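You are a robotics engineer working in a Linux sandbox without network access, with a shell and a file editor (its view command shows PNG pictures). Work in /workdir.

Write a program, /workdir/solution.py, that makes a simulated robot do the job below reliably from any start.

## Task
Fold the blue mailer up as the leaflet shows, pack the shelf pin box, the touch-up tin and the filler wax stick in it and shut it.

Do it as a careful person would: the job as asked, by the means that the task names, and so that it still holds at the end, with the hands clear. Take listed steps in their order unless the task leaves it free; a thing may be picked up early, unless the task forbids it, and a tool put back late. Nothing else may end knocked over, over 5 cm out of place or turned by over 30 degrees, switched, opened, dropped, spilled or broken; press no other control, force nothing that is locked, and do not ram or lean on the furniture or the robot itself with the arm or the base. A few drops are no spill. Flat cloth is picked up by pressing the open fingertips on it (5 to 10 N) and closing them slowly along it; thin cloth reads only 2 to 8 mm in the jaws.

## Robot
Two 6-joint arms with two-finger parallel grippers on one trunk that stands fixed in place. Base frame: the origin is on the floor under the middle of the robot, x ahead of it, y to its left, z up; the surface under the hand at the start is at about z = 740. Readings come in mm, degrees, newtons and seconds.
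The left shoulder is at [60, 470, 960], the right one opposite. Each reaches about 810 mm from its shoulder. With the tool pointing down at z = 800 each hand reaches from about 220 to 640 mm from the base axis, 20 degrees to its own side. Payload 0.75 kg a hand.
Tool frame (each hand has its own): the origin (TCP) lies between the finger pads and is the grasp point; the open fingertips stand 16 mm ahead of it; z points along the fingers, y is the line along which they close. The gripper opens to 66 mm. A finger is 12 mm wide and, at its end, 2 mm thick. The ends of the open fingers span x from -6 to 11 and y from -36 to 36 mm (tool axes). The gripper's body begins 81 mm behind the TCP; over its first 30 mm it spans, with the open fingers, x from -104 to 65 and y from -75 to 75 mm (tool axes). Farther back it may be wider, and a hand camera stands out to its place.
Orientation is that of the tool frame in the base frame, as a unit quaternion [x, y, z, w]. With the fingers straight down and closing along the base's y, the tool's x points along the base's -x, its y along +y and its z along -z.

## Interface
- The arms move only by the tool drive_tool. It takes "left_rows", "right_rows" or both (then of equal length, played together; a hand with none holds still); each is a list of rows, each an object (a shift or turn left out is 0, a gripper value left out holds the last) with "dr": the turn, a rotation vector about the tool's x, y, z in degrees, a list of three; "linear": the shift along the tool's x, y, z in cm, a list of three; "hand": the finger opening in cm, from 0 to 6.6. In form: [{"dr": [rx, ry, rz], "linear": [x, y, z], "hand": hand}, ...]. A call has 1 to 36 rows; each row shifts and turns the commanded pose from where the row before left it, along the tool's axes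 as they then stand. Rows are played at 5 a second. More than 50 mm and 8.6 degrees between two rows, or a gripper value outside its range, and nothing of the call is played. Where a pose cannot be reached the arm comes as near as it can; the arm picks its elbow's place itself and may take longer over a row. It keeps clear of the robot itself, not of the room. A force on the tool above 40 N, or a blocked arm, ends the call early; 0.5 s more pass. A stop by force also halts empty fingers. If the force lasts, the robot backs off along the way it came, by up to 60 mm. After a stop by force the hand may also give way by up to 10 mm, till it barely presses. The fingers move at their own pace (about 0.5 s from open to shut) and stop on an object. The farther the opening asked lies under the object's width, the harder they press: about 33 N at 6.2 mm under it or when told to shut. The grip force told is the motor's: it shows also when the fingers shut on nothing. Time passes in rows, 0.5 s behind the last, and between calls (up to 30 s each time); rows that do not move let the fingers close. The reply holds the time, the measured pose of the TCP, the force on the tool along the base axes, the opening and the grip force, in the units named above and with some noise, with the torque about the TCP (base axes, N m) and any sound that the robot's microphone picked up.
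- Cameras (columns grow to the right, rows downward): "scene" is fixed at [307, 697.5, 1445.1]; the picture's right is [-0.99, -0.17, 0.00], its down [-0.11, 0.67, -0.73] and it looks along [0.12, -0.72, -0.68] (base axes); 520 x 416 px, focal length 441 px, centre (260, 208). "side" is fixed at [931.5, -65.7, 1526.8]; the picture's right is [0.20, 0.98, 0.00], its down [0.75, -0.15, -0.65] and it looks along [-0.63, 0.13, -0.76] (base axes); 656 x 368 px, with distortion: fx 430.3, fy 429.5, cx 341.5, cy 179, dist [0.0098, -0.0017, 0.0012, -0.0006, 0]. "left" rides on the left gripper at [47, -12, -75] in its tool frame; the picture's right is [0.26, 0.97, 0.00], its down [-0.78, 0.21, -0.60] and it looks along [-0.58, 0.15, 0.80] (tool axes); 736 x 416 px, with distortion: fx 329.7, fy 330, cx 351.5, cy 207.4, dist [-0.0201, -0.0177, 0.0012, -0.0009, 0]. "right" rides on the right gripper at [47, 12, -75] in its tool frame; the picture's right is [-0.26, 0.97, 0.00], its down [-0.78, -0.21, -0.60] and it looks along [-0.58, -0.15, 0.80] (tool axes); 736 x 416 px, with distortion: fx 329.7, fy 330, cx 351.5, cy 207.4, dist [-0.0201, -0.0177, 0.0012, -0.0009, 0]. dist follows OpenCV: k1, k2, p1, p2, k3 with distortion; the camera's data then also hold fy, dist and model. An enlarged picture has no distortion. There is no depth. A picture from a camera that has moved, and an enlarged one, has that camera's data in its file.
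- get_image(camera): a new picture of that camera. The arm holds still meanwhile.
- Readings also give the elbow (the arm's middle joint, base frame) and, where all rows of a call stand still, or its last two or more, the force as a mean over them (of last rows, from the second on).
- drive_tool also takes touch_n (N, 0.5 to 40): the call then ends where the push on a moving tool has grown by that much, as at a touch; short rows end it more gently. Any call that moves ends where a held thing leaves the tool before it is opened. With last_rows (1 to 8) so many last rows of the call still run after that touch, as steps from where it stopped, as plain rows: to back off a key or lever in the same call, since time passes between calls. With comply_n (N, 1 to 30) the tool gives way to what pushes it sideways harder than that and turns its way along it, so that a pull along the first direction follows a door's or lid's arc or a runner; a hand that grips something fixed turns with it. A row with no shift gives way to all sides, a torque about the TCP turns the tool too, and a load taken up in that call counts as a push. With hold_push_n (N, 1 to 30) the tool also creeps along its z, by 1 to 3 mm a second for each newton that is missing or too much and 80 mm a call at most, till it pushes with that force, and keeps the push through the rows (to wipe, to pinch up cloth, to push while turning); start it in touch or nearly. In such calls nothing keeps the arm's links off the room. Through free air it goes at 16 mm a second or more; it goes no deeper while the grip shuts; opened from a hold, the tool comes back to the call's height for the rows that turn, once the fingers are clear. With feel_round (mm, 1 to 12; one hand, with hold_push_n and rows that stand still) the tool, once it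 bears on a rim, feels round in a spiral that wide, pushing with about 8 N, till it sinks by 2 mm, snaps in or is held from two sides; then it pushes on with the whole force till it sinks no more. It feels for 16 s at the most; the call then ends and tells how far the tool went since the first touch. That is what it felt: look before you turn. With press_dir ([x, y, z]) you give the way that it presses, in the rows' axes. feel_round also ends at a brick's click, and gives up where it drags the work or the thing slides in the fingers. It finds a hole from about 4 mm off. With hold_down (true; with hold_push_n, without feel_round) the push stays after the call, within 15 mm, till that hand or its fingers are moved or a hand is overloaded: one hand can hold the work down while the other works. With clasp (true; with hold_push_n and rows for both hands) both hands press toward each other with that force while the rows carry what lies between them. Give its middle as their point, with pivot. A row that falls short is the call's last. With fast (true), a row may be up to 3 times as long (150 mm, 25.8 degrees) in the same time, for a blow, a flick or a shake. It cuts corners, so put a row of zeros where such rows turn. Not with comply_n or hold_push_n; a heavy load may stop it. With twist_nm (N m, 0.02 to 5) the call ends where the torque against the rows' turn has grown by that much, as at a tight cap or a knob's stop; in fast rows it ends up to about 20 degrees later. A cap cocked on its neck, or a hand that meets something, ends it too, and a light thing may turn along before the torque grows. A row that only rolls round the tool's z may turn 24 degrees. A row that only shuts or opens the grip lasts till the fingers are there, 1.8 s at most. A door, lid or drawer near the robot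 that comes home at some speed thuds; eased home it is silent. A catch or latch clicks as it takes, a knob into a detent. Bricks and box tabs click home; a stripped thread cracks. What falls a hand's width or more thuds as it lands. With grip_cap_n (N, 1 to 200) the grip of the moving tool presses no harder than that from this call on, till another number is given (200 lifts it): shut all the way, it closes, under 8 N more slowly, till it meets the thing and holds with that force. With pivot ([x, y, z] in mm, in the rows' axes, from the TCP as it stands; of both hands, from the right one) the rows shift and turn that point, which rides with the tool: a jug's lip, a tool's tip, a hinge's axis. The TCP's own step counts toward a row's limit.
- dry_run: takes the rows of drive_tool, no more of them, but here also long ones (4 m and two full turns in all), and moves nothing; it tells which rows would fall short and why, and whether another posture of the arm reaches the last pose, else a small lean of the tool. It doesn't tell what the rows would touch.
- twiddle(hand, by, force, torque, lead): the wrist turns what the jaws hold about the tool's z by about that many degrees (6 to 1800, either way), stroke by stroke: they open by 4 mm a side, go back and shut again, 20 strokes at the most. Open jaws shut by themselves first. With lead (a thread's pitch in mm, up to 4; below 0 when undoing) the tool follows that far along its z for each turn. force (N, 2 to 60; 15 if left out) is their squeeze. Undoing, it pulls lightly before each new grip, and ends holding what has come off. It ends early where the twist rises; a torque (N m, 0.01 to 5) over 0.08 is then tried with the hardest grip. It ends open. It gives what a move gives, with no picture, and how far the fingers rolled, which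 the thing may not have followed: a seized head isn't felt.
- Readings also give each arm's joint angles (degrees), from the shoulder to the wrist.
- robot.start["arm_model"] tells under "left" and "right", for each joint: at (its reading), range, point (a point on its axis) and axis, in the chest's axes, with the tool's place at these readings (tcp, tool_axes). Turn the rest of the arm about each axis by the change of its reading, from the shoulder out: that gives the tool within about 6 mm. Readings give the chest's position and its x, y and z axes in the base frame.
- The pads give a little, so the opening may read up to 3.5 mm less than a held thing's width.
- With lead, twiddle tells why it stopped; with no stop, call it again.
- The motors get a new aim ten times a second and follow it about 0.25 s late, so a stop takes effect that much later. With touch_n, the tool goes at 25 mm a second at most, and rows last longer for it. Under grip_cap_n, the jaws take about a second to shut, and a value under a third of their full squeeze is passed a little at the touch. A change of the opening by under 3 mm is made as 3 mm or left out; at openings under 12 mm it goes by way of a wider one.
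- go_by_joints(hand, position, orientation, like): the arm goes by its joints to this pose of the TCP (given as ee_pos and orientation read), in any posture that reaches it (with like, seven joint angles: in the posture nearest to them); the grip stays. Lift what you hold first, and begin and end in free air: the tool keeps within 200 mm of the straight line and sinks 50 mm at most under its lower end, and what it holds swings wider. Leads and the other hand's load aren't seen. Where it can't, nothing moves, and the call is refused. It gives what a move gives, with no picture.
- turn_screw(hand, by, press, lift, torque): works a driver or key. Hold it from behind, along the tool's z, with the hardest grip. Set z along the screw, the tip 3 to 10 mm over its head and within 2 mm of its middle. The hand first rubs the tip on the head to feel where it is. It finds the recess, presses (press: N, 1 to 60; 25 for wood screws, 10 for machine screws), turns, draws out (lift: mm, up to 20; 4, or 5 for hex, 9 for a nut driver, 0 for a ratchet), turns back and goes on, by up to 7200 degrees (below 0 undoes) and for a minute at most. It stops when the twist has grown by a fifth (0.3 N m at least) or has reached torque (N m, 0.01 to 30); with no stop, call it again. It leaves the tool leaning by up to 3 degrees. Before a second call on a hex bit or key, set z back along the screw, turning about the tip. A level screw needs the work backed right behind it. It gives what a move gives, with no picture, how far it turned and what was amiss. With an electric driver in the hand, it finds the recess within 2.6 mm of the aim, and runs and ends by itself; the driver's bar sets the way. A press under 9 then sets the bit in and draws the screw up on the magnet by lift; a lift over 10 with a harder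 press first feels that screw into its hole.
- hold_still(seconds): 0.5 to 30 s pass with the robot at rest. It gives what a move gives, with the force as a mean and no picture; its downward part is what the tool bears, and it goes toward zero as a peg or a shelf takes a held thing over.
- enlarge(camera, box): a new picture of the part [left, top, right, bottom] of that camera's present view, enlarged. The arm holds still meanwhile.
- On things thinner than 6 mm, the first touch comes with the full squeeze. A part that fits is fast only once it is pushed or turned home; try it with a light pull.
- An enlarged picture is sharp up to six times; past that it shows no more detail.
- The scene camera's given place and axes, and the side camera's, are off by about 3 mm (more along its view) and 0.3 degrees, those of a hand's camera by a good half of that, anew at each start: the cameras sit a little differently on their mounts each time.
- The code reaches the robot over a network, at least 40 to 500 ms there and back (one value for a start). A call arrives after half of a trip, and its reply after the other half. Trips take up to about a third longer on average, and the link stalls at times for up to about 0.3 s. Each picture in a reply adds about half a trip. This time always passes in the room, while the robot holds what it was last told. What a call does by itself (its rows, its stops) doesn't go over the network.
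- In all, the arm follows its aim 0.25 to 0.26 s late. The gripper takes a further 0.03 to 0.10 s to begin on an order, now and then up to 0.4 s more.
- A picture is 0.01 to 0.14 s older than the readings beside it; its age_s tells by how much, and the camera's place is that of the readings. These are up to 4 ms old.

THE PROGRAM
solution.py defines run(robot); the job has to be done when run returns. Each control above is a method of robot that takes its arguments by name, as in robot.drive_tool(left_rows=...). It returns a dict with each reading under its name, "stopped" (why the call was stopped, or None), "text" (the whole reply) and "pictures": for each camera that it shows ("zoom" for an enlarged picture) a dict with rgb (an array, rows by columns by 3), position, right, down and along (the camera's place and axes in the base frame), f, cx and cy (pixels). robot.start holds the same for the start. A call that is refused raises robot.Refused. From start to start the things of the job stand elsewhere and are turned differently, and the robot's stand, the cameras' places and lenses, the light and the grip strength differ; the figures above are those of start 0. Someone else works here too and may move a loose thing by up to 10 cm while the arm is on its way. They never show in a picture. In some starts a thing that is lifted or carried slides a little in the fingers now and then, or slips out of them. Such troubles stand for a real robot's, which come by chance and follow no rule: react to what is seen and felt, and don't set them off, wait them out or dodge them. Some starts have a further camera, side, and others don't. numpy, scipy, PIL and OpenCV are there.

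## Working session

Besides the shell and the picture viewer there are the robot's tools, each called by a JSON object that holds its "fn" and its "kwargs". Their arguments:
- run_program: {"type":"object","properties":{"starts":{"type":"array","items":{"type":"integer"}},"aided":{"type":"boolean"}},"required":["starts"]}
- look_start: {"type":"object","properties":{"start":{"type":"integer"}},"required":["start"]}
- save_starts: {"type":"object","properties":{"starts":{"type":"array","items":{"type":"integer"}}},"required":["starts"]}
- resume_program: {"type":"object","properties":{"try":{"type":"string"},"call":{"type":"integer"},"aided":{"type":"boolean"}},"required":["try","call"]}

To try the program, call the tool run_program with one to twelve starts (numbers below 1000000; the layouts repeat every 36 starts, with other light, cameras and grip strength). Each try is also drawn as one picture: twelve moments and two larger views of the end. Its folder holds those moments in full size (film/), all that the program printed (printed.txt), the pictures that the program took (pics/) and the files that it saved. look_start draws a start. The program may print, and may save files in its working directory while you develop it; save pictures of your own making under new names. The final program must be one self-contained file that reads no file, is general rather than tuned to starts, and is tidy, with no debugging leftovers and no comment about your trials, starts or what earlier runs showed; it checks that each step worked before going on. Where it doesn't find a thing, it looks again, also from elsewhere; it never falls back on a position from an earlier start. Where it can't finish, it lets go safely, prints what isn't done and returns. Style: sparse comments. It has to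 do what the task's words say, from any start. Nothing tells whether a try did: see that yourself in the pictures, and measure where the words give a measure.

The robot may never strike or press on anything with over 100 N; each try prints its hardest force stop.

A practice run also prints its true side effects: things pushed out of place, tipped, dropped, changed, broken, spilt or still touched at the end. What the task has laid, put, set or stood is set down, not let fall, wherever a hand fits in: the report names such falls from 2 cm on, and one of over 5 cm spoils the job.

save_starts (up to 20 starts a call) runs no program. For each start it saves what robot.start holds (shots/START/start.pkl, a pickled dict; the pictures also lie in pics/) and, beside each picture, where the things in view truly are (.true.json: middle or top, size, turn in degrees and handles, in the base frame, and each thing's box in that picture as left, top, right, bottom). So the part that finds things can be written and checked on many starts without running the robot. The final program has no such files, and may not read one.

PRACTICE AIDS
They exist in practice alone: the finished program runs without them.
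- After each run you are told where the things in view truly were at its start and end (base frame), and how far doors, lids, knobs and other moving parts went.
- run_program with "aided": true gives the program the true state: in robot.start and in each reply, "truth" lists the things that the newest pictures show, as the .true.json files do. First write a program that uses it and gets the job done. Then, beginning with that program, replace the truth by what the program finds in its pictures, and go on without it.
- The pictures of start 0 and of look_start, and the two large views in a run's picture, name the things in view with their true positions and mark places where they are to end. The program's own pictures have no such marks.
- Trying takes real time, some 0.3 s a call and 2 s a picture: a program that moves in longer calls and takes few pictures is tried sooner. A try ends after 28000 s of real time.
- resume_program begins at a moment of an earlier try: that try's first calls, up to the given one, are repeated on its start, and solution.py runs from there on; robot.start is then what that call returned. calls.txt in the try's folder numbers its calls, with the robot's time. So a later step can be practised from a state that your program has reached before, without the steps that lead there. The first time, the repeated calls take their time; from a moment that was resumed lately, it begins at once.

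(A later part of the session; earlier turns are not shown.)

```bash
cd /workdir; cat dev/core.py dev/rig.py
```

```text
import cv2
import numpy as np
from scipy.ndimage import gaussian_filter, map_coordinates
from scipy.spatial import ConvexHull
from scipy.spatial.transform import Rotation

inv, norm = np.linalg.inv, np.linalg.norm
HANDS = ('left', 'right')
SIGN = {'left': 1, 'right': -1}


def vec(*a):
    return np.array(a, float)


def unit(v):
    return np.asarray(v, float) / norm(v)


def spin(w):
    return cv2.Rodrigues(np.asarray(w, float))[0]


def rot(axis, deg):
    return spin(unit(axis) * np.radians(deg))


def rotvec(R):
    return Rotation.from_matrix(R).as_rotvec()


def frame(R, p):
    M = np.eye(4)
    M[:3, :3], M[:3, 3] = R, p
    return M


def about(axis, point, deg):
    R = rot(axis, deg)
    return frame(R, point - R @ point)


def placed(place):
    """The frame of something that stands at x, y, z, turned about the vertical."""
    return frame(rot([0, 0, 1], place[3]), place[:3])


def place_of(M):
    return vec(*M[:3, 3], np.degrees(np.arctan2(M[1, 0], M[0, 0])))


def apply(M, X):
    return np.asarray(X, float) @ M[:3, :3].T + M[:3, 3]


# ---------------------------------------------------------------- the blank
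# Blank axes: u towards the lid, v to the left, w up; origin under the middle of the floor panel.

def blank_panels():
    def both(half):
        return half + [(u, -v) for u, v in half[::-1]]

    notch = [(-115.3 + 10.6 * np.sin(a), 10.8 * np.cos(a)) for a in np.radians([0, 30, 60, 85])]
    corner = [(255.7 + 19 * np.sin(a), 58.7 + 19 * np.cos(a)) for a in np.radians([0, 22, 45, 68, 90])]
    ear = [(57.3, 90), (57.3, 137), (60.3, 140.2), (97.3, 140.2), (111.7, 115.3), (113.3, 90)]
    wing = [(117.7, 82), (121, 92.7), (125.7, 101), (133.3, 111), (143.3, 121), (162, 134.3),
            (194.7, 134.3), (213, 82)]
    table = [('floor', None, (0, 0), (1, 0), both([(-54, 93.3), (54, 93.3)]), []),
             ('front', 'floor', (-54, 0), (0, 1), both([(-54, 91), (-115.3, 91)] + notch), range(1, 10)),
             ('back', 'floor', (54, 0), (0, -1), both([(54, 91), (114.8, 91)]), []),
             ('lid', 'back', (114.8, 0), (0, -1), both([(114.8, 83.2), (219.1, 83.2)]), []),
             ('tuck', 'lid', (219.1, 0), (0, -1), both([(219.1, 77.7)] + corner), range(11))]
    for hand, s in SIGN.items():
        side = [('front ear', 'front', 90, [(-u, v) for u, v in ear], range(5)),
                ('back ear', 'back', 90, ear, range(5)),
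                ('wing', 'lid', 82, wing, range(7)),
                ('outer', 'floor', 93.3, [(-55.6, 93.3), (-55.6, 154.3), (55.6, 154.3), (55.6, 93.3)], [0, 2]),
                ('top', hand + ' outer', 154.3, [(-51.7, 154.3), (-51.7, 161.1), (51.7, 161.1), (51.7, 154.3)], []),
                ('inner', hand + ' top', 161.1,
                 [(-51.7, 161.1), (-48.7, 220.7), (48.7, 220.7), (51.7, 161.1)], range(3))]
        for name, parent, v0, outline, cut in side:
            table.append((hand + ' ' + name, parent, (0, s * v0), (s, 0), [(u, s * v) for u, v in outline], cut))
    return table


def spread(outline, sides, step=8):
    """Points all over a panel."""
    axes = [np.linspace(a, b, int((b - a) / step) + 2) for a, b in zip(outline.min(0), outline.max(0))]
    points = np.stack(np.meshgrid(*axes, [1.5]), -1).reshape(-1, 3)
    return points[(points[:, :2] @ sides[:, :2].T + sides[:, 2]).max(1) < 1]


class Blank:
    """Rigid panels on hinges, with points along their edges."""

    def __init__(self):
        table = blank_panels()
        self.names = [t[0] for t in table]
        self.index = {n: i for i, n in enumerate(self.names)}
        self.parent = [self.index.get(t[1], -1) for t in table]
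        self.pivot = np.array([(*t[2], 1.5) for t in table])
        self.axis = np.array([(*t[3], 0.) for t in table])
        self.outline = [np.array(t[4], float) for t in table]
        self.sides = [ConvexHull(o).equations for o in self.outline]
        self.corners = [np.array([(*p, w) for p in o for w in (0.5, 2.5)]) for o in self.outline]
        self.grid = [spread(o, sides) for o, sides in zip(self.outline, self.sides)]
        self.moved_by = np.eye(len(table), dtype=bool)
        for i, p in enumerate(self.parent[1:], 1):
            self.moved_by[i] |= self.moved_by[p]
        edges = []
        for i, (o, t) in enumerate(zip(self.outline, table)):
            turn = np.sign(np.sum(o[:, 0] * np.roll(o[:, 1], -1) - o[:, 1] * np.roll(o[:, 0], -1)))
            edges += [(i, o[k], o[(k + 1) % len(o)], turn, k in t[5]) for k in range(len(o))]
        for su in (1, -1):
            for sv in (1, -1):
                o = np.array([(17, 84.7), (39.7, 84.7), (39.7, 89.3), (17, 89.3)]) * (su, sv)
                edges += [(0, o[k], o[(k + 1) % 4], -su * sv, True) for k in range(4)]
        rows = []
        for i, a, b, turn, cut in edges:
            along, length = unit(b - a), norm(b - a)
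            n = max(1, round(length / (4 if cut else 8)))
            for s in (np.arange(n) + 0.5) / n:
                rows.append((i, *(a + s * (b - a)), along[1] * turn, -along[0] * turn, cut))
        rows = np.array(rows)
        self.panel, self.point, self.out, self.cut = rows[:, 0].astype(int), rows[:, 1:3], rows[:, 3:5], rows[:, 5] > 0

    def frames(self, pose, angles):
        F = [placed(pose)]
        for i in range(1, len(self.names)):
            F.append(F[self.parent[i]] @ about(self.axis[i], self.pivot[i], angles[i]))
        return np.array(F)

    def hits(self, F, eye, X):
        """Where the rays from eye through X meet each panel (1 is at X, inf is a miss)."""
        t = np.full((len(F), len(X)), np.inf)
        for i, M in enumerate(F):
            e, d = apply(inv(M), eye), (X - eye) @ M[:3, :3]
            with np.errstate(divide='ignore', invalid='ignore'):
                s = (1.5 - e[2]) / d[:, 2]
                q = e[:2] + s[:, None] * d[:, :2]
                inside = (q @ self.sides[i][:, :2].T + self.sides[i][:, 2]).max(1) < 0
            t[i] = np.where(inside & (s > 0), s, np.inf)
        return t


BLANK = Blank()


# ---------------------------------------------------------------- the arms

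def cuboid(x0, x1, y0, y1, z0, z1):
    return np.array([(x, y, z) for x in (x0, x1) for y in (y0, y1) for z in (z0, z1)], float)


def gripper_parts(gap):
    """Corner points of the gripper's convex parts, in tool axes."""
    sections = [(16, -4, 8, -1, 2), (-36, -24, 24, 4, 23), (-54, -31, 28, 6, 26), (-73, -19, 17, 8, 26)]
    parts = [np.array([(x, s * (gap / 2 + y), z) for z, x0, x1, y0, y1 in sections
                       for x in (x0, x1) for y in (y0, y1)], float) for s in (1, -1)]
    return parts + [cuboid(-42, 16, -76, 76, -100, -73), cuboid(-42, 22, -25, 25, -200, -100),
                    cuboid(-108, -42, -23, 23, -125, -85), cuboid(16, 65, -25, 25, -100, -70)]


class Arm:
    def __init__(self, model, chest):
        used = [i for i, a in enumerate(model['axis']) if norm(a) > 0.5]
        self.used = used
        self.zero = np.array(model['at'], float)[used]
        self.range = np.array(model['range'], float)[used]
        self.point = np.array(model['point'], float)[used] + chest
        self.axis = np.array([unit(model['axis'][i]) for i in used])
        U, _, V = np.linalg.svd(np.array(model['tool_axes'], float).T)
        self.tool = frame(U @ V, np.array(model['tcp']) + chest)

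    def chain(self, q):
        """The tool's pose and the joints' axes and places."""
        M, axes, points = np.eye(4), [], []
        for a, p, turn in zip(self.axis, self.point, q - self.zero):
            axes.append(M[:3, :3] @ a)
            points.append(apply(M, p))
            M = M @ about(a, p, turn)
        return M @ self.tool, np.array(axes), np.array(points)

    def solve(self, P, q=None):
        """Joint angles for the pose P (the nearest to q, if given) and the miss in mm."""
        fresh = q is None
        q = np.array(self.zero if fresh else q, float)
        for _ in range(60):
            M, axes, points = self.chain(q)
            e = np.r_[P[:3, 3] - M[:3, 3], 200 * rotvec(P[:3, :3] @ M[:3, :3].T)]
            if norm(e) < 0.02:
                break
            J = np.hstack([np.cross(axes, M[:3, 3] - points), 200 * axes]).T
            step = np.degrees(np.linalg.solve(J.T @ J + 30 * np.eye(6), J.T @ e))
            q += step / max(1, abs(step).max() / 20)
            q[2] = max(q[2], self.range[2, 0] + 14)
        if fresh:
            if q[4] < 0:
                q[3:] = q[3] + 180, -q[4], q[5] + 180
            return self.solve(P, (q + 180) % 360 - 180)
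        return q, norm(e)

    def weight_torque(self, q):
        M, axes, p = self.chain(q)
        masses = [(1, 0.8, 0.3 * p[1] + 0.7 * p[2]), (2, 0.3, (p[2] + p[3]) / 2), (3, 0.4, (p[3] + p[4]) / 2),
                  (5, 0.96, apply(M, [-15, 0, -95]))]
        torque = np.zeros(6)
        for last, mass, centre in masses:
            k = slice(last + 1)
            torque[k] += np.sum(axes[k] * np.cross(centre - p[k], [0, 0, -0.00981 * mass]), 1)
        return torque


# ---------------------------------------------------------------- pictures

class View:
    def __init__(self, picture, white=1):
        U, _, V = np.linalg.svd(np.array([picture[k] for k in ('right', 'down', 'along')], float).T)
        self.pose = frame(U @ V, picture['position'])
        self.f = vec(picture['f'], picture.get('fy', picture['f']))
        self.centre = vec(picture['cx'], picture['cy']) - 0.5
        self.dist = np.array(picture.get('dist', np.zeros(5)), float)
        self.rgb = gaussian_filter(np.float32(picture['rgb'] / np.asarray(white)), (0.7, 0.7, 0))
        self.size = vec(*self.rgb.shape[1::-1])
        red, green, blue = np.moveaxis(self.rgb, 2, 0)
        self.blue = blue - red
        self.hue = self.blue / (red + green + blue + 30)
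        self.slope = np.gradient(self.blue)[::-1]
        self.hidden = np.zeros(self.blue.shape, np.uint8)

    def project(self, X):
        c = (X - self.pose[:3, 3]) @ self.pose[:3, :3]
        p = np.clip(c[..., :2] / np.maximum(c[..., 2:], 1), -40, 40)
        k1, k2, p1, p2, _ = self.dist
        x, y = p[..., 0], p[..., 1]
        r2 = np.minimum(x * x + y * y, 2.2)
        k = 1 + k1 * r2 + k2 * r2 * r2
        p = np.stack([x * k + 2 * p1 * x * y + p2 * (r2 + 2 * x * x),
                      y * k + 2 * p2 * x * y + p1 * (r2 + 2 * y * y)], -1)
        return p * self.f + self.centre

    def depth(self, X):
        return (X - self.pose[:3, 3]) @ self.pose[:3, 2]

    def sample(self, image, p, order=1):
        return map_coordinates(image, [p[..., 1], p[..., 0]], order=order, mode='nearest')

    def hide(self, parts, margin):
        mask = np.zeros_like(self.hidden)
        for X in parts:
            d = self.depth(X) - 8
            front, behind = X[d > 0], X[d <= 0]
            if len(front):
                s = (d[d > 0, None] / (d[d > 0, None] - d[d <= 0]))[..., None]
                X = np.vstack([front, (front[:, None] * (1 - s) + behind * s).reshape(-1, 3)])
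                cv2.fillConvexPoly(mask, cv2.convexHull(self.project(X).astype(np.int32)), 1)
        self.hidden |= cv2.dilate(mask, np.ones((2 * margin + 1,) * 2, np.uint8))

    def shows(self, p):
        return np.all((p > 2) & (p < self.size - 3), -1) & (self.sample(self.hidden, p, 0) == 0)


def edge_points(view, F, panels=None):
    """The blank's edges that should show as blue against something else."""
    eye, M = view.pose[:3, 3], F[BLANK.panel]
    face = np.einsum('ni,ni->n', M[:, :3, 2], eye - M[:, :3, 3]) - 1.5
    local = np.c_[BLANK.point, np.where(face > 0, 3., 0.)]
    X = np.einsum('nij,nj->ni', M[:, :3, :3], local) + M[:, :3, 3]
    out = np.einsum('nij,nj->ni', M[:, :3, :2], BLANK.out)
    p, dist = view.project(X), norm(eye - X, axis=1)
    along = view.project(X + np.cross(M[:, :3, 2], out)) - p
    n = np.c_[along[:, 1], -along[:, 0]] / (norm(along, axis=1)[:, None] + 1e-9)
    n *= np.sign(np.sum(n * (view.project(X + out) - p), 1))[:, None]
    keep = view.shows(p) & (view.depth(X) > 30) & (abs(face) > 0.15 * dist)
    keep = np.flatnonzero(keep if panels is None else keep & panels[BLANK.panel])
    X, out, p, n, dist, panel = X[keep], out[keep], p[keep], n[keep], dist[keep], BLANK.panel[keep]
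    own = (panel, np.arange(len(X)))
    t = BLANK.hits(F, eye, X - out)
    t[own] = np.inf
    seen = t.min(0, initial=np.inf) > 1 - 2 / dist
    t = BLANK.hits(F, eye, X + 3 * out)
    t[own] = np.inf
    seen &= t.min(0, initial=np.inf) > 1 - 2 / dist
    clear = np.isinf(t.min(0, initial=np.inf))
    rim = 3 * np.sum(out * (eye - X), 1) / dist * view.f[0] / dist
    use = seen & (clear | (rim > 1.5) & BLANK.cut[keep])
    return X[use], p[use], n[use], panel[use]


def find_edges(view, p, n, reach):
    """How far along n the blue ends, and whether it does."""
    s = np.arange(-reach - 3, reach + 3.1, 0.5)
    q = p[:, None] + s[:, None] * n[:, None]
    gx, gy = (view.sample(g, q) for g in view.slope)
    fall = -(gx * n[:, :1] + gy * n[:, 1:])
    hue, shown = view.sample(view.hue, q), view.shows(q)
    inner, outer = np.roll(hue, 5, 1), np.minimum(np.roll(hue, -2, 1), np.roll(hue, -4, 1))
    good = (inner > 0.1) & (outer < 0.75 * inner) & (fall > 0.9 * np.hypot(gx, gy)) & (fall > 2.5)
    good &= (fall >= np.roll(fall, 1, 1)) & (fall > np.roll(fall, -1, 1)) & (abs(s) <= reach)
    good &= np.roll(shown, 5, 1) & np.roll(shown, -5, 1)
    score = np.where(good, np.minimum(fall, 10) / (1 + (1.5 * s / reach) ** 2), 0)
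    k, i = np.clip(score.argmax(1), 1, len(s) - 2), np.arange(len(p))
    a, b, c = fall[i, k - 1], fall[i, k], fall[i, k + 1]
    return s[k] + 0.25 * (c - a) / np.maximum(2 * b - a - c, 1e-6), score[i, k] > 0


def edge_gradient(view, X, p, n):
    """Pixels along n for each mm that X moves along the base axes."""
    return np.stack([np.sum((view.project(X + 0.1 * e) - p) * n, 1) / 0.1 for e in np.eye(3)], 1)


def shifted(M, twist):
    return frame(spin(twist[3:]) @ M[:3, :3], M[:3, 3] + twist[:3])
import re
from itertools import product
from core import *

TABLE = 740.
OPEN = 66.
BENCH = cuboid(-250, 172, -620, 620, 770, 833)


class Stuck(Exception):
    pass


def lean(azimuth, tilt, roll=0):
    """The tool tilted from straight down towards an azimuth; at roll 0 the jaws close level."""
    return rot([0, 0, 1], azimuth) @ rot([0, 1, 0], -tilt) @ np.diag([-1., 1, -1]) @ rot([0, 0, 1], roll)


def tip_at(R, point, tip=(2, 0, 16)):
    return frame(R, np.asarray(point, float) - R @ np.asarray(tip, float))


def blend(A, B, t):
    return frame(A[:3, :3] @ spin(t * rotvec(A[:3, :3].T @ B[:3, :3])), (1 - t) * A[:3, 3] + t * B[:3, 3])


def strides(A, B, mm, degrees):
    D = inv(A) @ B
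    return max(1, int(np.ceil(max(norm(D[:3, 3]) / mm, np.degrees(norm(rotvec(D[:3, :3]))) / degrees))))


class Hand:
    """One arm: its calibration, and the command that makes its soft joints go where they should."""

    STIFFNESS = vec(2.7, 4, 3.9, 1, 2.5, 0.5)
    spot = vec(0, 0, 16)
    unsure = False
    PRIOR = np.r_[np.full(6, 2.5), 7, 5, 4, np.full(3, 0.003), np.full(3, 2), np.full(3, 0.003)]
< truncated lines 352-467 >
...    step += [number] * n
            for (hand, (A, B)), (_, _, grip) in zip(ends.items(), steps):
                for k in range(n):
                    D = inv(blend(A, B, k / n)) @ blend(A, B, (k + 1) / n)
                    row = {'linear': (D[:3, 3] / 10).tolist(), 'dr': np.degrees(rotvec(D[:3, :3])).tolist()}
                    if grip != hand.grip:
                        row['hand'] = float(np.clip(grip, 0, OPEN)) / 10
                    rows[hand].append(row)
                    hand.grip = grip
                hand.command = B
        for k in range(0, len(step), 36):
            reply = self.call('drive_tool', **{h.name + '_rows': r[k:k + 36] for h, r in rows.items()}, **options)
            why = reply['stopped'] or next((key for key in reply if 'out of reach' in key), None)
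            if why:
                for hand in self.hands.values():
                    if hand in tracks:
                        hand.forget()
                    self.reset(hand)
                row = re.search(r'row (\d+).*left the tool', why)
                if carrying or not row:
                    raise Stuck(why)
                rest = step[min(k + int(row[1]), len(step) - 1)]
                return self.play({hand: steps[rest:] for hand, steps in tracks.items()}, **options)
        return reply

    def track(self, hand, poses, grip=None, push=None, speed=20):
        """Straight lines through the poses; grip and push may be given for each of them."""
        n = len(poses)
        grips = np.broadcast_to(hand.grip if grip is None else grip, n)
        pushes = np.broadcast_to(np.zeros(3) if push is None else push, (n, 3))
        q, A, g0, f0, steps = hand.aim, hand.pose(hand.aim), hand.grip, hand.push, []
        for B, g1, f1 in zip(poses, grips, pushes):
            m = max(strides(A, B, speed, min(7, speed / 3)), int(norm(f1 - f0) / 6))
            for t in np.arange(1, m + 1) / m:
                q = hand.joints(blend(A, B, t), q)
                if q is None:
                    raise Stuck('the %s hand does not reach' % hand.name)
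                steps.append((q, f0 + t * (f1 - f0), g0 + t * (g1 - g0) if np.ndim(grip) else g1))
            A, g0, f0 = B, g1, f1
        return steps

    def move(self, hand, *poses, grip=None, push=None, speed=20, **options):
        return self.play({hand: self.track(hand, poses, grip, push, speed)}, **options)

    def swing(self, hand, P, grip=None):
        """Through free air, joint by joint."""
        q = hand.joints(P)
        if q is None:
            raise Stuck('the %s hand does not reach' % hand.name)
        n = int(max(strides(hand.pose(hand.aim), P, 35, 7), abs(q - hand.aim).max() / 7)) + 1
        t = np.r_[np.arange(1, n) / n, 1 - 0.3 / n, 1]
        grip = hand.grip if grip is None else grip
        self.play({hand: [(hand.aim + s * (q - hand.aim), np.zeros(3), grip) for s in t]})
        if norm((hand.pose() - P)[:3, 3]) > 8: self.robot.log('OFF', hand.name, (hand.pose() - P)[:3, 3])

    def reset(self, hand):
        """Gives the hand's command anew, since a stop changes it by an unknown amount."""
        try:
            reply = self.call('go_by_joints', hand=hand.name, position=hand.command[:3, 3].tolist(), like=hand.posture,
                              orientation=Rotation.from_matrix(hand.command[:3, :3]).as_quat().tolist())
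            hand.unsure = bool(reply['stopped'])
        except self.robot.Refused:
            hand.unsure = True
        if hand.unsure:
            hand.command = hand.reading

    def mask(self, view, name, target):
        far = view.depth(target) + 60
        parts = [X for hand in self.hands.values() for k, X in enumerate(hand.parts())
                 if view.depth(X).min() < far and (hand.name != name or k < 2)]
        if name in self.fixed and view.pose[0, 3] < 172:
            parts.append(BENCH)
        view.hide(parts, 3)
        view.name = name
        return view

    def view(self, name, points):
        """A camera's view of a point, or its enlarged view of several."""
        camera, hand = self.cameras[name], self.hands.get(name)
        if np.ndim(points) == 1:
            picture = self.call('get_image', camera=name)['pictures'][name]
        else:
            if hand:
                camera.pose = hand.pose() @ self.mounts[name]
            p = camera.project(points)
            low, high = np.clip(p.min(0), 0, camera.size), np.clip(p.max(0), 0, camera.size)
            if np.any(high - low < 20):
                return None
            picture = self.call('enlarge', camera=name, box=[int(v) for v in (*low, *high)])['pictures']['zoom']
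        view = View(picture, self.white.get(name, 1))
        if hand:
            view.q, view.given = hand.q.copy(), view.pose
        view.pose = hand.camera(view.q, view.given) if hand else camera.pose.copy()
        return self.mask(view, name, np.mean(np.atleast_2d(points), 0))


# ---------------------------------------------------------------- finding and following the blank

def top_view(view, image, centre, half, step, z):
    g = np.arange(-half, half + step / 2, step)
    X = np.stack(np.broadcast_arrays(centre[0] + g[:, None], centre[1] + g, z), -1)
    p = view.project(X)
    return view.sample(image, p), view.shows(p) & (view.depth(X) > 30)


def search_blank(views):
    """The flat blank's place and turn, roughly, and how well it matches (1 at best)."""
    step, half, reach, centre = 5, 650, 300, (400, 50)
    vote = weight = 0
    for view in views:
        hue, seen = top_view(view, view.hue, centre, half, step, TABLE + 3)
        vote, weight = vote + seen * np.clip((hue - 0.12) / 0.05, -1, 1), weight + seen
    vote = (vote / np.maximum(weight, 1)).astype(np.float32)
    best = (-np.inf, None)
    for yaw in range(-180, 180, 3):
        shape = np.zeros((2 * reach // step + 1,) * 2, np.uint8)
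        for outline in BLANK.outline:
            p = (outline @ rot([0, 0, 1], yaw)[:2, :2].T + reach) / step
            cv2.fillPoly(shape, [np.round(p[:, ::-1] * 16).astype(np.int32)], 1, shift=4)
        template = 2. * shape - cv2.dilate(shape, np.ones((9, 9), np.uint8))
        score = cv2.matchTemplate(vote, template.astype(np.float32), cv2.TM_CCORR) / abs(template).sum()
        i, j = np.unravel_index(score.argmax(), score.shape)
        if score[i, j] > best[0]:
            best = score[i, j], vec(centre[0] + i * step + reach - half, centre[1] + j * step + reach - half, TABLE, yaw)
    return best[1], best[0]


def table_colour(view, box):
    """The table's colour beside the flat blank, at a brightness of 1."""
    x, y = np.meshgrid(np.arange(210, 680, 10), np.arange(-500, 550, 10))
    X = np.stack([x, y, np.full(x.shape, TABLE)], -1)
    u, v, _ = np.moveaxis(apply(inv(placed(box)), X), -1, 0)
    p = view.project(X)
    p = p[view.shows(p) & (view.depth(X) > 30) & (abs(v) > np.interp(u, [60, 70, 230, 240], [235, 155, 155, 90]))]
    colour = np.array([np.median(view.sample(view.rgb[..., k], p)) if len(p) > 30 else 1 for k in range(3)])
    return np.clip(colour / colour.mean(), 0.8, 1.2)


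class Fit:
    """Fits the box's pose, its hinge angles and the cameras' poses to the blue edges in some views."""

    def __init__(self, views, pose, angles, pose_sd, angle_sd, camera_sd, reaches):
        n = len(angles)
        sd = np.r_[pose_sd, pose_sd, 0, pose_sd / 3, angle_sd, np.tile(np.repeat(camera_sd, 3), len(views))]
        prior = np.diag(1 / np.maximum(sd, 1e-5) ** 2)
        cameras, x = [view.pose for view in views], np.zeros(len(sd))
        for reach in reaches:
            F = BLANK.frames(pose + x[:4], angles + x[4:4 + n])
            axes = np.einsum('nij,nj->ni', F[:, :3, :3], BLANK.axis)
            pivots = np.einsum('nij,nj->ni', F[:, :3, :3], BLANK.pivot) + F[:, :3, 3]
            axes[0], pivots[0] = (0, 0, 1), F[0, :3, 3]
            J, d, found, panels, scale = [], [], [], [], []
            for k, view in enumerate(views):
                X, p, normal, panel = edge_points(view, F)
                px = float(np.clip(reach * view.f[0] / norm(F[0, :3, 3] - view.pose[:3, 3]), 2.5, 45))
                offset, ok = find_edges(view, p, normal, px)
                g = edge_gradient(view, X, p, normal)
                turns = np.einsum('nji,ni->nj', np.cross(axes, X[:, None] - pivots), g) * np.radians(1)
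                turns *= BLANK.moved_by[panel]
                rows = np.zeros((len(X), len(sd)))
                rows[:, :3], rows[:, 3], rows[:, 5:4 + n] = g, turns[:, 0], turns[:, 1:]
                rows[:, 4 + n + 6 * k:10 + n + 6 * k] = -np.c_[g, np.cross(X - view.pose[:3, 3], g)]
                for store, part in zip((J, d, found, panels, scale), (rows, offset, ok, panel, np.full(len(X), px))):
                    store.append(part)
            J, d, found, panels, scale = map(np.concatenate, (J, d, found, panels, scale))
            dx = np.zeros(len(sd))
            for share in (1, 0.6, 0.35, 0.35):
                w = found / (1 + ((d - J @ dx) / (share * scale)) ** 2) ** 2 / np.maximum(1, scale / 3) ** 2
                self.information = J.T @ (J * w[:, None])
                dx = np.linalg.solve(self.information + prior, J.T @ (w * d) - prior @ x)
            x += dx
            for view, camera, twist in zip(views, cameras, x[4 + n:].reshape(-1, 6)):
                view.pose = shifted(camera, twist)
        self.pose, self.angles = pose + x[:4], angles + x[4:4 + n]
        self.sd = np.sqrt(np.diag(inv(self.information + prior)))
        self.matched = np.bincount(panels[found & (abs(d - J @ dx) < 0.5 * scale)], minlength=n)
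        self.expected = np.bincount(panels, minlength=n)
        self.share = self.matched.sum() / max(self.expected.sum(), 1)


class Match:
    """Scores a shape of the blank by the blue areas and blue edges that it explains in some views."""

    def __init__(self, views, centre):
        self.views, self.maps = views, []
        for view in views:
            scale = view.f[0] / norm(centre - view.pose[:3, 3])
            vote = np.clip((view.hue - 0.11) / 0.06, -1, 1) * (view.hidden == 0) / scale ** 2
            size = np.hypot(*view.slope)
            n = -np.stack(view.slope, -1) / (size[..., None] + 1e-6)
            p = np.argwhere(size > 2.5)[:, ::-1]
            n = n[p[:, 1], p[:, 0]]
            inner, outer = view.sample(view.hue, p - 2.5 * n), np.minimum(*[view.sample(view.hue, p + s * n) for s in (1, 2)])
            edge = (inner > 0.1) & (outer < 0.75 * inner)
            edge &= size[p[:, 1], p[:, 0]] >= np.maximum(view.sample(size, p + n), view.sample(size, p - n))
            near = []
            for angle in np.arange(16) * np.pi / 8:
                x, y = p[edge & (n @ (np.cos(angle), np.sin(angle)) > 0.92)].T
                free = np.ones(size.shape, np.uint8)
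                free[y, x] = 0
                near.append(np.exp(-0.5 * (cv2.distanceTransform(free, cv2.DIST_L2, 3) / (0.7 + 1.6 * scale)) ** 2))
            self.maps.append((vote.astype(np.float32), np.array(near)))

    def areas(self, F):
        total = 0
        for view, (vote, _) in zip(self.views, self.maps):
            shape = np.zeros(vote.shape, np.uint8)
            for M, corners in zip(F, BLANK.corners):
                cv2.fillConvexPoly(shape, cv2.convexHull(np.int32(8 * view.project(apply(M, corners)))), 1, shift=3)
            total += vote[shape > 0].sum()
        return total

    def edges(self, F):
        total = 0
        for view, (_, near) in zip(self.views, self.maps):
            _, p, n, _ = edge_points(view, F)
            x, y = np.round(p).astype(int).T
            total += np.sum(near[np.round(np.arctan2(n[:, 1], n[:, 0]) * 8 / np.pi).astype(int) % 16, y, x] - 0.4)
        return total

    def score(self, pose, angles):
        F = BLANK.frames(pose, angles)
        if min(apply(M, corners)[:, 2].min() for M, corners in zip(F, BLANK.corners)) < TABLE - 8:
            return -np.inf
        return self.areas(F) / 60 + self.edges(F)

    def shift(self, pose, angles):
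        """The pose at which the shape covers the most blue."""
        best = self.areas(BLANK.frames(pose, angles))
        for step in (40, 20, 10, 5, 3):
            for _ in range(5):
                tries = [pose + s * step * way for s in (1, -1) for way in np.diag([1, 1, 0, 0.3])[[0, 1, 3]]]
                areas = [self.areas(BLANK.frames(p, angles)) for p in tries]
                if max(areas) <= best:
                    break
                best, pose = max(areas), tries[np.argmax(areas)]
        return pose

    def scan(self, pose, angles, expected):
        """The angles that fit best when those of the expected hinges are tried over their whole range."""
        def value(a):
            return self.score(pose, a) - sum(min(abs(a[i] - e) / 4, 6) for i, e in expected.items())

        each = np.eye(len(angles))
        ways = [(i, each[i]) for i in sorted(expected)]
        ways += [(i, each[i] - each[BLANK.parent[i]]) for i in expected
                 if BLANK.parent[i] in expected and BLANK.axis[i] @ BLANK.axis[BLANK.parent[i]] > 0]
        for _ in range(3):
            before = angles
            for i, way in ways:
                low = -90 if BLANK.names[i] == 'lid' else -50 if 'ear' in BLANK.names[i] else -12
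                angles = max([angles] + [angles + (a - angles[i]) * way for a in range(low, 125, 4)], key=value)
            if len(ways) == 1 or abs(angles - before).max() < 5:
                break
        return angles


FLAT = np.zeros(len(BLANK.names))


def locate_camera(view, pose, camera_sd):
    fit = Fit([view], pose, FLAT, 0, FLAT, camera_sd, (25, 20, 14, 10, 7, 5, 3, 2, 2, 2))
    return fit.information[-6:, -6:] if fit.matched.sum() > 70 and fit.share > 0.55 else None


def calibrate(hand, sightings):
    """Joint offsets and the places of the arm's foot and camera, from views of the flat blank."""
    def misses(errors):
        rows = []
        for view, _ in sightings:
            C = hand.camera(view.q, view.given, errors)
            rows.append(np.r_[C[:3, 3] - view.pose[:3, 3], rotvec(C[:3, :3] @ view.pose[:3, :3].T)])
        return np.array(rows)

    floor = np.diag(np.repeat([0.25, 0.001], 3) ** 2)
    weights = np.array([inv(inv(H + np.diag(np.repeat([1e-4, 1], 3))) + floor) for _, H in sightings])
    trust = np.ones(len(sightings))
    for _ in range(5):
        r = misses(hand.errors)
        J = np.stack([(misses(hand.errors + 0.01 * e) - r) / 0.01 for e in np.diag(hand.PRIOR)], -1)
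        A = np.einsum('n,nia,nij->naj', trust, J, weights)
        step = np.linalg.solve(np.einsum('naj,njb->ab', A, J) + np.eye(18),
                               -np.einsum('naj,nj->a', A, r) - hand.errors / hand.PRIOR)
        hand.errors = hand.errors + step * hand.PRIOR
        r = r + J @ step
        trust = 1 / (1 + np.einsum('ni,nij,nj->n', r, weights, r) / 40)
    return trust
```

```bash
cd /workdir; sed -n 36,158p dev/rig.py; cat dev/things.py
```

```text
    spot = vec(0, 0, 16)
    unsure = False
    PRIOR = np.r_[np.full(6, 2.5), 7, 5, 4, np.full(3, 0.003), np.full(3, 2), np.full(3, 0.003)]

    def __init__(self, name, start):
        self.name, self.sign = name, SIGN[name]
        self.arm = Arm(start['arm_model'][name], np.array(start['chest position'], float))
        self.errors = np.zeros(18)
        self.play = np.array([vec(0.17, 1.15, 0.53, 0.3, 0.3, 0.3), vec(0, 0.17, 0.09, 0.3, 0.3, 0)])
        self.samples = []
        self.read(start)
        self.forget()

    def read(self, reply):
        self.reading = frame(Rotation.from_quat(reply[self.name + '_orientation']).as_matrix(),
                             reply[self.name + '_ee_pos'])
        self.posture = list(map(float, reply[self.name + '_joint angles']))
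        self.q = self.arm.solve(self.reading, np.array(self.posture)[self.arm.used])[0]
        self.gap = reply[self.name + '_finger_gap']
        self.force = np.array(reply[self.name + '_wrist_force'], float)

    def forget(self):
        self.aim, self.drift, self.grip = self.q.copy(), np.zeros(6), self.gap + 0.01
        self.command = self.lead(self.aim, np.zeros(3))

    def base(self, errors):
        foot = frame(np.eye(3), self.arm.point[0])
        return shifted(foot, errors[6:12]) @ inv(foot)

    def pose(self, q=None, errors=None):
        errors = self.errors if errors is None else errors
        return self.base(errors) @ self.arm.chain((self.q if q is None else q) + errors[:6])[0]

    def camera(self, q, given, errors=None):
        errors = self.errors if errors is None else errors
        return self.pose(q, errors) @ shifted(inv(self.arm.chain(q)[0]) @ given, errors[12:])

    def joints(self, P, near=None):
        q, miss = self.arm.solve(inv(self.base(self.errors)) @ P, None if near is None else near + self.errors[:6])
        q = q - self.errors[:6]
        if miss > 0.5 or q[4] < 6 or np.any(q < self.arm.range[:, 0] + 2) or np.any(q > self.arm.range[:, 1] - 2):
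            return None
        return q

    def bearing(self, point):
        x, y = point[:2] - self.arm.point[0, :2]
        return np.degrees(np.arctan2(y, x))

    def reaches(self, *poses):
        q = None
        for P in poses:
            q = self.joints(P, q)
            if q is None:
                return False
        return True

    def parts(self, q=None, gap=None):
        q = self.q if q is None else q
        M, axes, p = self.arm.chain(q + self.errors[:6])
        parts = [apply(M, X) for X in gripper_parts(self.gap if gap is None else gap)]
        for a, b, across in ((p[5], p[4], axes[4]), (p[4], p[2], axes[2]), (p[2], p[1], axes[1]),
                             (p[1], p[1] - [0, 0, 120], axes[1])):
            along = unit(b - a)
            link = frame(np.c_[across, np.cross(along, across), along], a)
            parts.append(apply(link, cuboid(-38, 38, -38, 38, 0, norm(b - a) + 25)))
        return [apply(self.base(self.errors), X) for X in parts]

    def lead(self, q, push):
        """Takes q as the new aim and gives the command, which leads it by friction, sag and push."""
        self.drift = np.clip(self.drift + (q - self.aim) / 0.12, -1, 1)
        self.aim, self.push = q, push
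        M, axes, points = self.arm.chain(q)
        torque = np.cross(axes, apply(M, self.spot) - points) @ push / 1000
        drag, load = self.resistance(q)
        return self.arm.chain(q + self.play[0] * drag + self.play[1] * load + torque / self.STIFFNESS)[0]

    def resistance(self, q):
        load = -self.arm.weight_torque(q)
        return self.drift * np.r_[1, 0.25 + 0.1 * abs(load[1]), 1, 1, 1, 1], load

    def learn_play(self):
        lag = self.arm.solve(self.command, self.q)[0] - self.q
        self.samples.append((abs(self.drift) == 1, *self.resistance(self.q), lag))
        moved, drag, load, lag = map(np.array, zip(*self.samples))
        for j in range(6):
            A, b = np.c_[drag[:, j], load[:, j]][moved[:, j]], lag[moved[:, j], j]
            self.play[:, j] += np.linalg.solve(A.T @ A + np.diag([2, 10]), A.T @ (b - A @ self.play[:, j]))


class Rig:
    """Both arms and the cameras."""

    def __init__(self, robot):
        self.robot = robot
        self.hands = {name: Hand(name, robot.start) for name in HANDS}
        self.left, self.right = self.hands.values()
        self.cameras = {name: View(picture) for name, picture in robot.start['pictures'].items()}
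        self.fixed = [name for name in self.cameras if name not in HANDS]
        self.mounts = {name: inv(hand.reading) @ self.cameras[name].pose for name, hand in self.hands.items()}
        self.white, self.clicks = {}, 0

    def other(self, hand):
        return self.right if hand is self.left else self.left

    def call(self, name, **arguments):
        reply = getattr(self.robot, name)(**arguments)
        if 'left_ee_pos' in reply:
            for hand in self.hands.values():
                hand.read(reply)
        self.clicks += str(reply.get('heard', '')).count('click')
        return reply

    def play(self, tracks, carrying=False, **options):
        """tracks: for each hand a list of (joint angles, push, grip), all of one length."""
        rows, step = {hand: [] for hand in tracks}, []
        for number, steps in enumerate(zip(*tracks.values())):
            ends = {hand: (hand.command, hand.lead(q, push)) for hand, (q, push, _) in zip(tracks, steps)}
            n = max(strides(*pair, 48, 8.2) for pair in ends.values())
            step += [number] * n
            for (hand, (A, B)), (_, _, grip) in zip(ends.items(), steps):
                for k in range(n):
                    D = inv(blend(A, B, k / n)) @ blend(A, B, (k + 1) / n)
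                    row = {'linear': (D[:3, 3] / 10).tolist(), 'dr': np.degrees(rotvec(D[:3, :3])).tolist()}
from rig import *


# ---------------------------------------------------------------- the things to pack

class Thing:
    def __init__(self, name, size, side, berth, pitches):
        self.name, (self.length, self.width, self.height) = name, size
        self.side, self.berth, self.pitches = side, berth, pitches
        self.round, self.place = self.length == self.width, None

    def corners(self, place=None):
        x, y = self.length / 2, self.width / 2
        return apply(placed(self.place if place is None else place), cuboid(-x, x, -y, y, 0, self.height))


def ramp(x, low, high):
    return np.clip((x - low) / (high - low), 0, 1).astype(np.float32)


def patch(length, width, yaw, shift, step):
    """An averaging kernel over a turned rectangle."""
    g = np.arange(-(48 // step), 48 // step + 1) * step
    X = np.stack(np.meshgrid(g, g, indexing='ij'), -1) @ rot([0, 0, 1], yaw)[:2, :2] - (shift, 0)
    return np.prod(ramp((length / 2, width / 2) - abs(X), -step / 2, step / 2), -1)


def mean_under(image, kernel):
    return cv2.filter2D(image, -1, kernel / kernel.sum(), borderType=cv2.BORDER_CONSTANT)


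def block_score(inside, length, width, yaw, step):
    core = patch(length, width, yaw, 0, step)
    rims = [patch(length + a, width + b, yaw, 0, step) - core for a, b in ((10, 0), (0, 10))]
    return mean_under(inside, core) - sum(mean_under(inside, rim) for rim in rims) / 2


def spot(view, thing, place, half):
    """The best match for a thing lying near a place, as (score, place)."""
    step = 1 if half < 100 else 1.5 if thing.round else 3
    red, green, blue = np.moveaxis(np.log(view.rgb + 10), 2, 0)

    def above(image, height):
        values, seen = top_view(view, image, place, half, step, place[2] + height)
        return np.where(seen, values, np.nan)

    if thing.round:
        level = cv2.GaussianBlur(above((red + green + blue) / 3, thing.height), (0, 0), 0.8 / step)
        gx, gy = np.nan_to_num(np.gradient(level, step))
        size = np.hypot(gx, gy) + 1e-9

        def edge(radius, sign, angle):
            facing = np.maximum(sign * (gx * np.cos(angle) + gy * np.sin(angle)) / size, 0)
            M = np.float32([[1, 0, -radius * np.sin(angle) / step], [0, 1, -radius * np.cos(angle) / step]])
            return cv2.warpAffine(facing ** 8 * size / np.hypot(size, 0.005), M, level.shape)

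        scores = {0: sum(0.7 * edge(24.3, -1, a) + 0.3 * edge(21, 1, a) for a in np.arange(32) * np.pi / 16) / 32}
    else:
        letters = np.ones((int(7 / step) | 1,) * 2, np.uint8)
        tint = np.minimum(*[cv2.morphologyEx(np.nan_to_num(above(red - green, height)), cv2.MORPH_CLOSE, letters)
                            for height in (1, thing.height)])
        scores, yaws = {}, range(0, 180, 3 if step == 1 else 10)
        if thing.width < 30:
            label = ramp(tint, 0.3, 0.55)
            scores = {yaw: block_score(label, 48, thing.width, yaw, step) for yaw in yaws}
        else:
            card = ramp(tint, 0.05, 0.13) - ramp(tint, 0.55, 0.7)
            band = card * ramp(np.nan_to_num(above(blue - red, thing.height)), 0, 0.15)
            for yaw in yaws:
                ends = [mean_under(band, patch(15, 40, yaw, shift, step)) for shift in (26, -26)]
                scores[yaw] = 0.7 * block_score(card, thing.length, thing.width, yaw, step) + 0.3 * abs(ends[0] - ends[1])
    yaw = max(scores, key=lambda yaw: scores[yaw].max())
    i, j = np.unravel_index(scores[yaw].argmax(), scores[yaw].shape)
    return scores[yaw][i, j], vec(place[0] - half + i * step, place[1] - half + j * step, place[2], yaw)
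```

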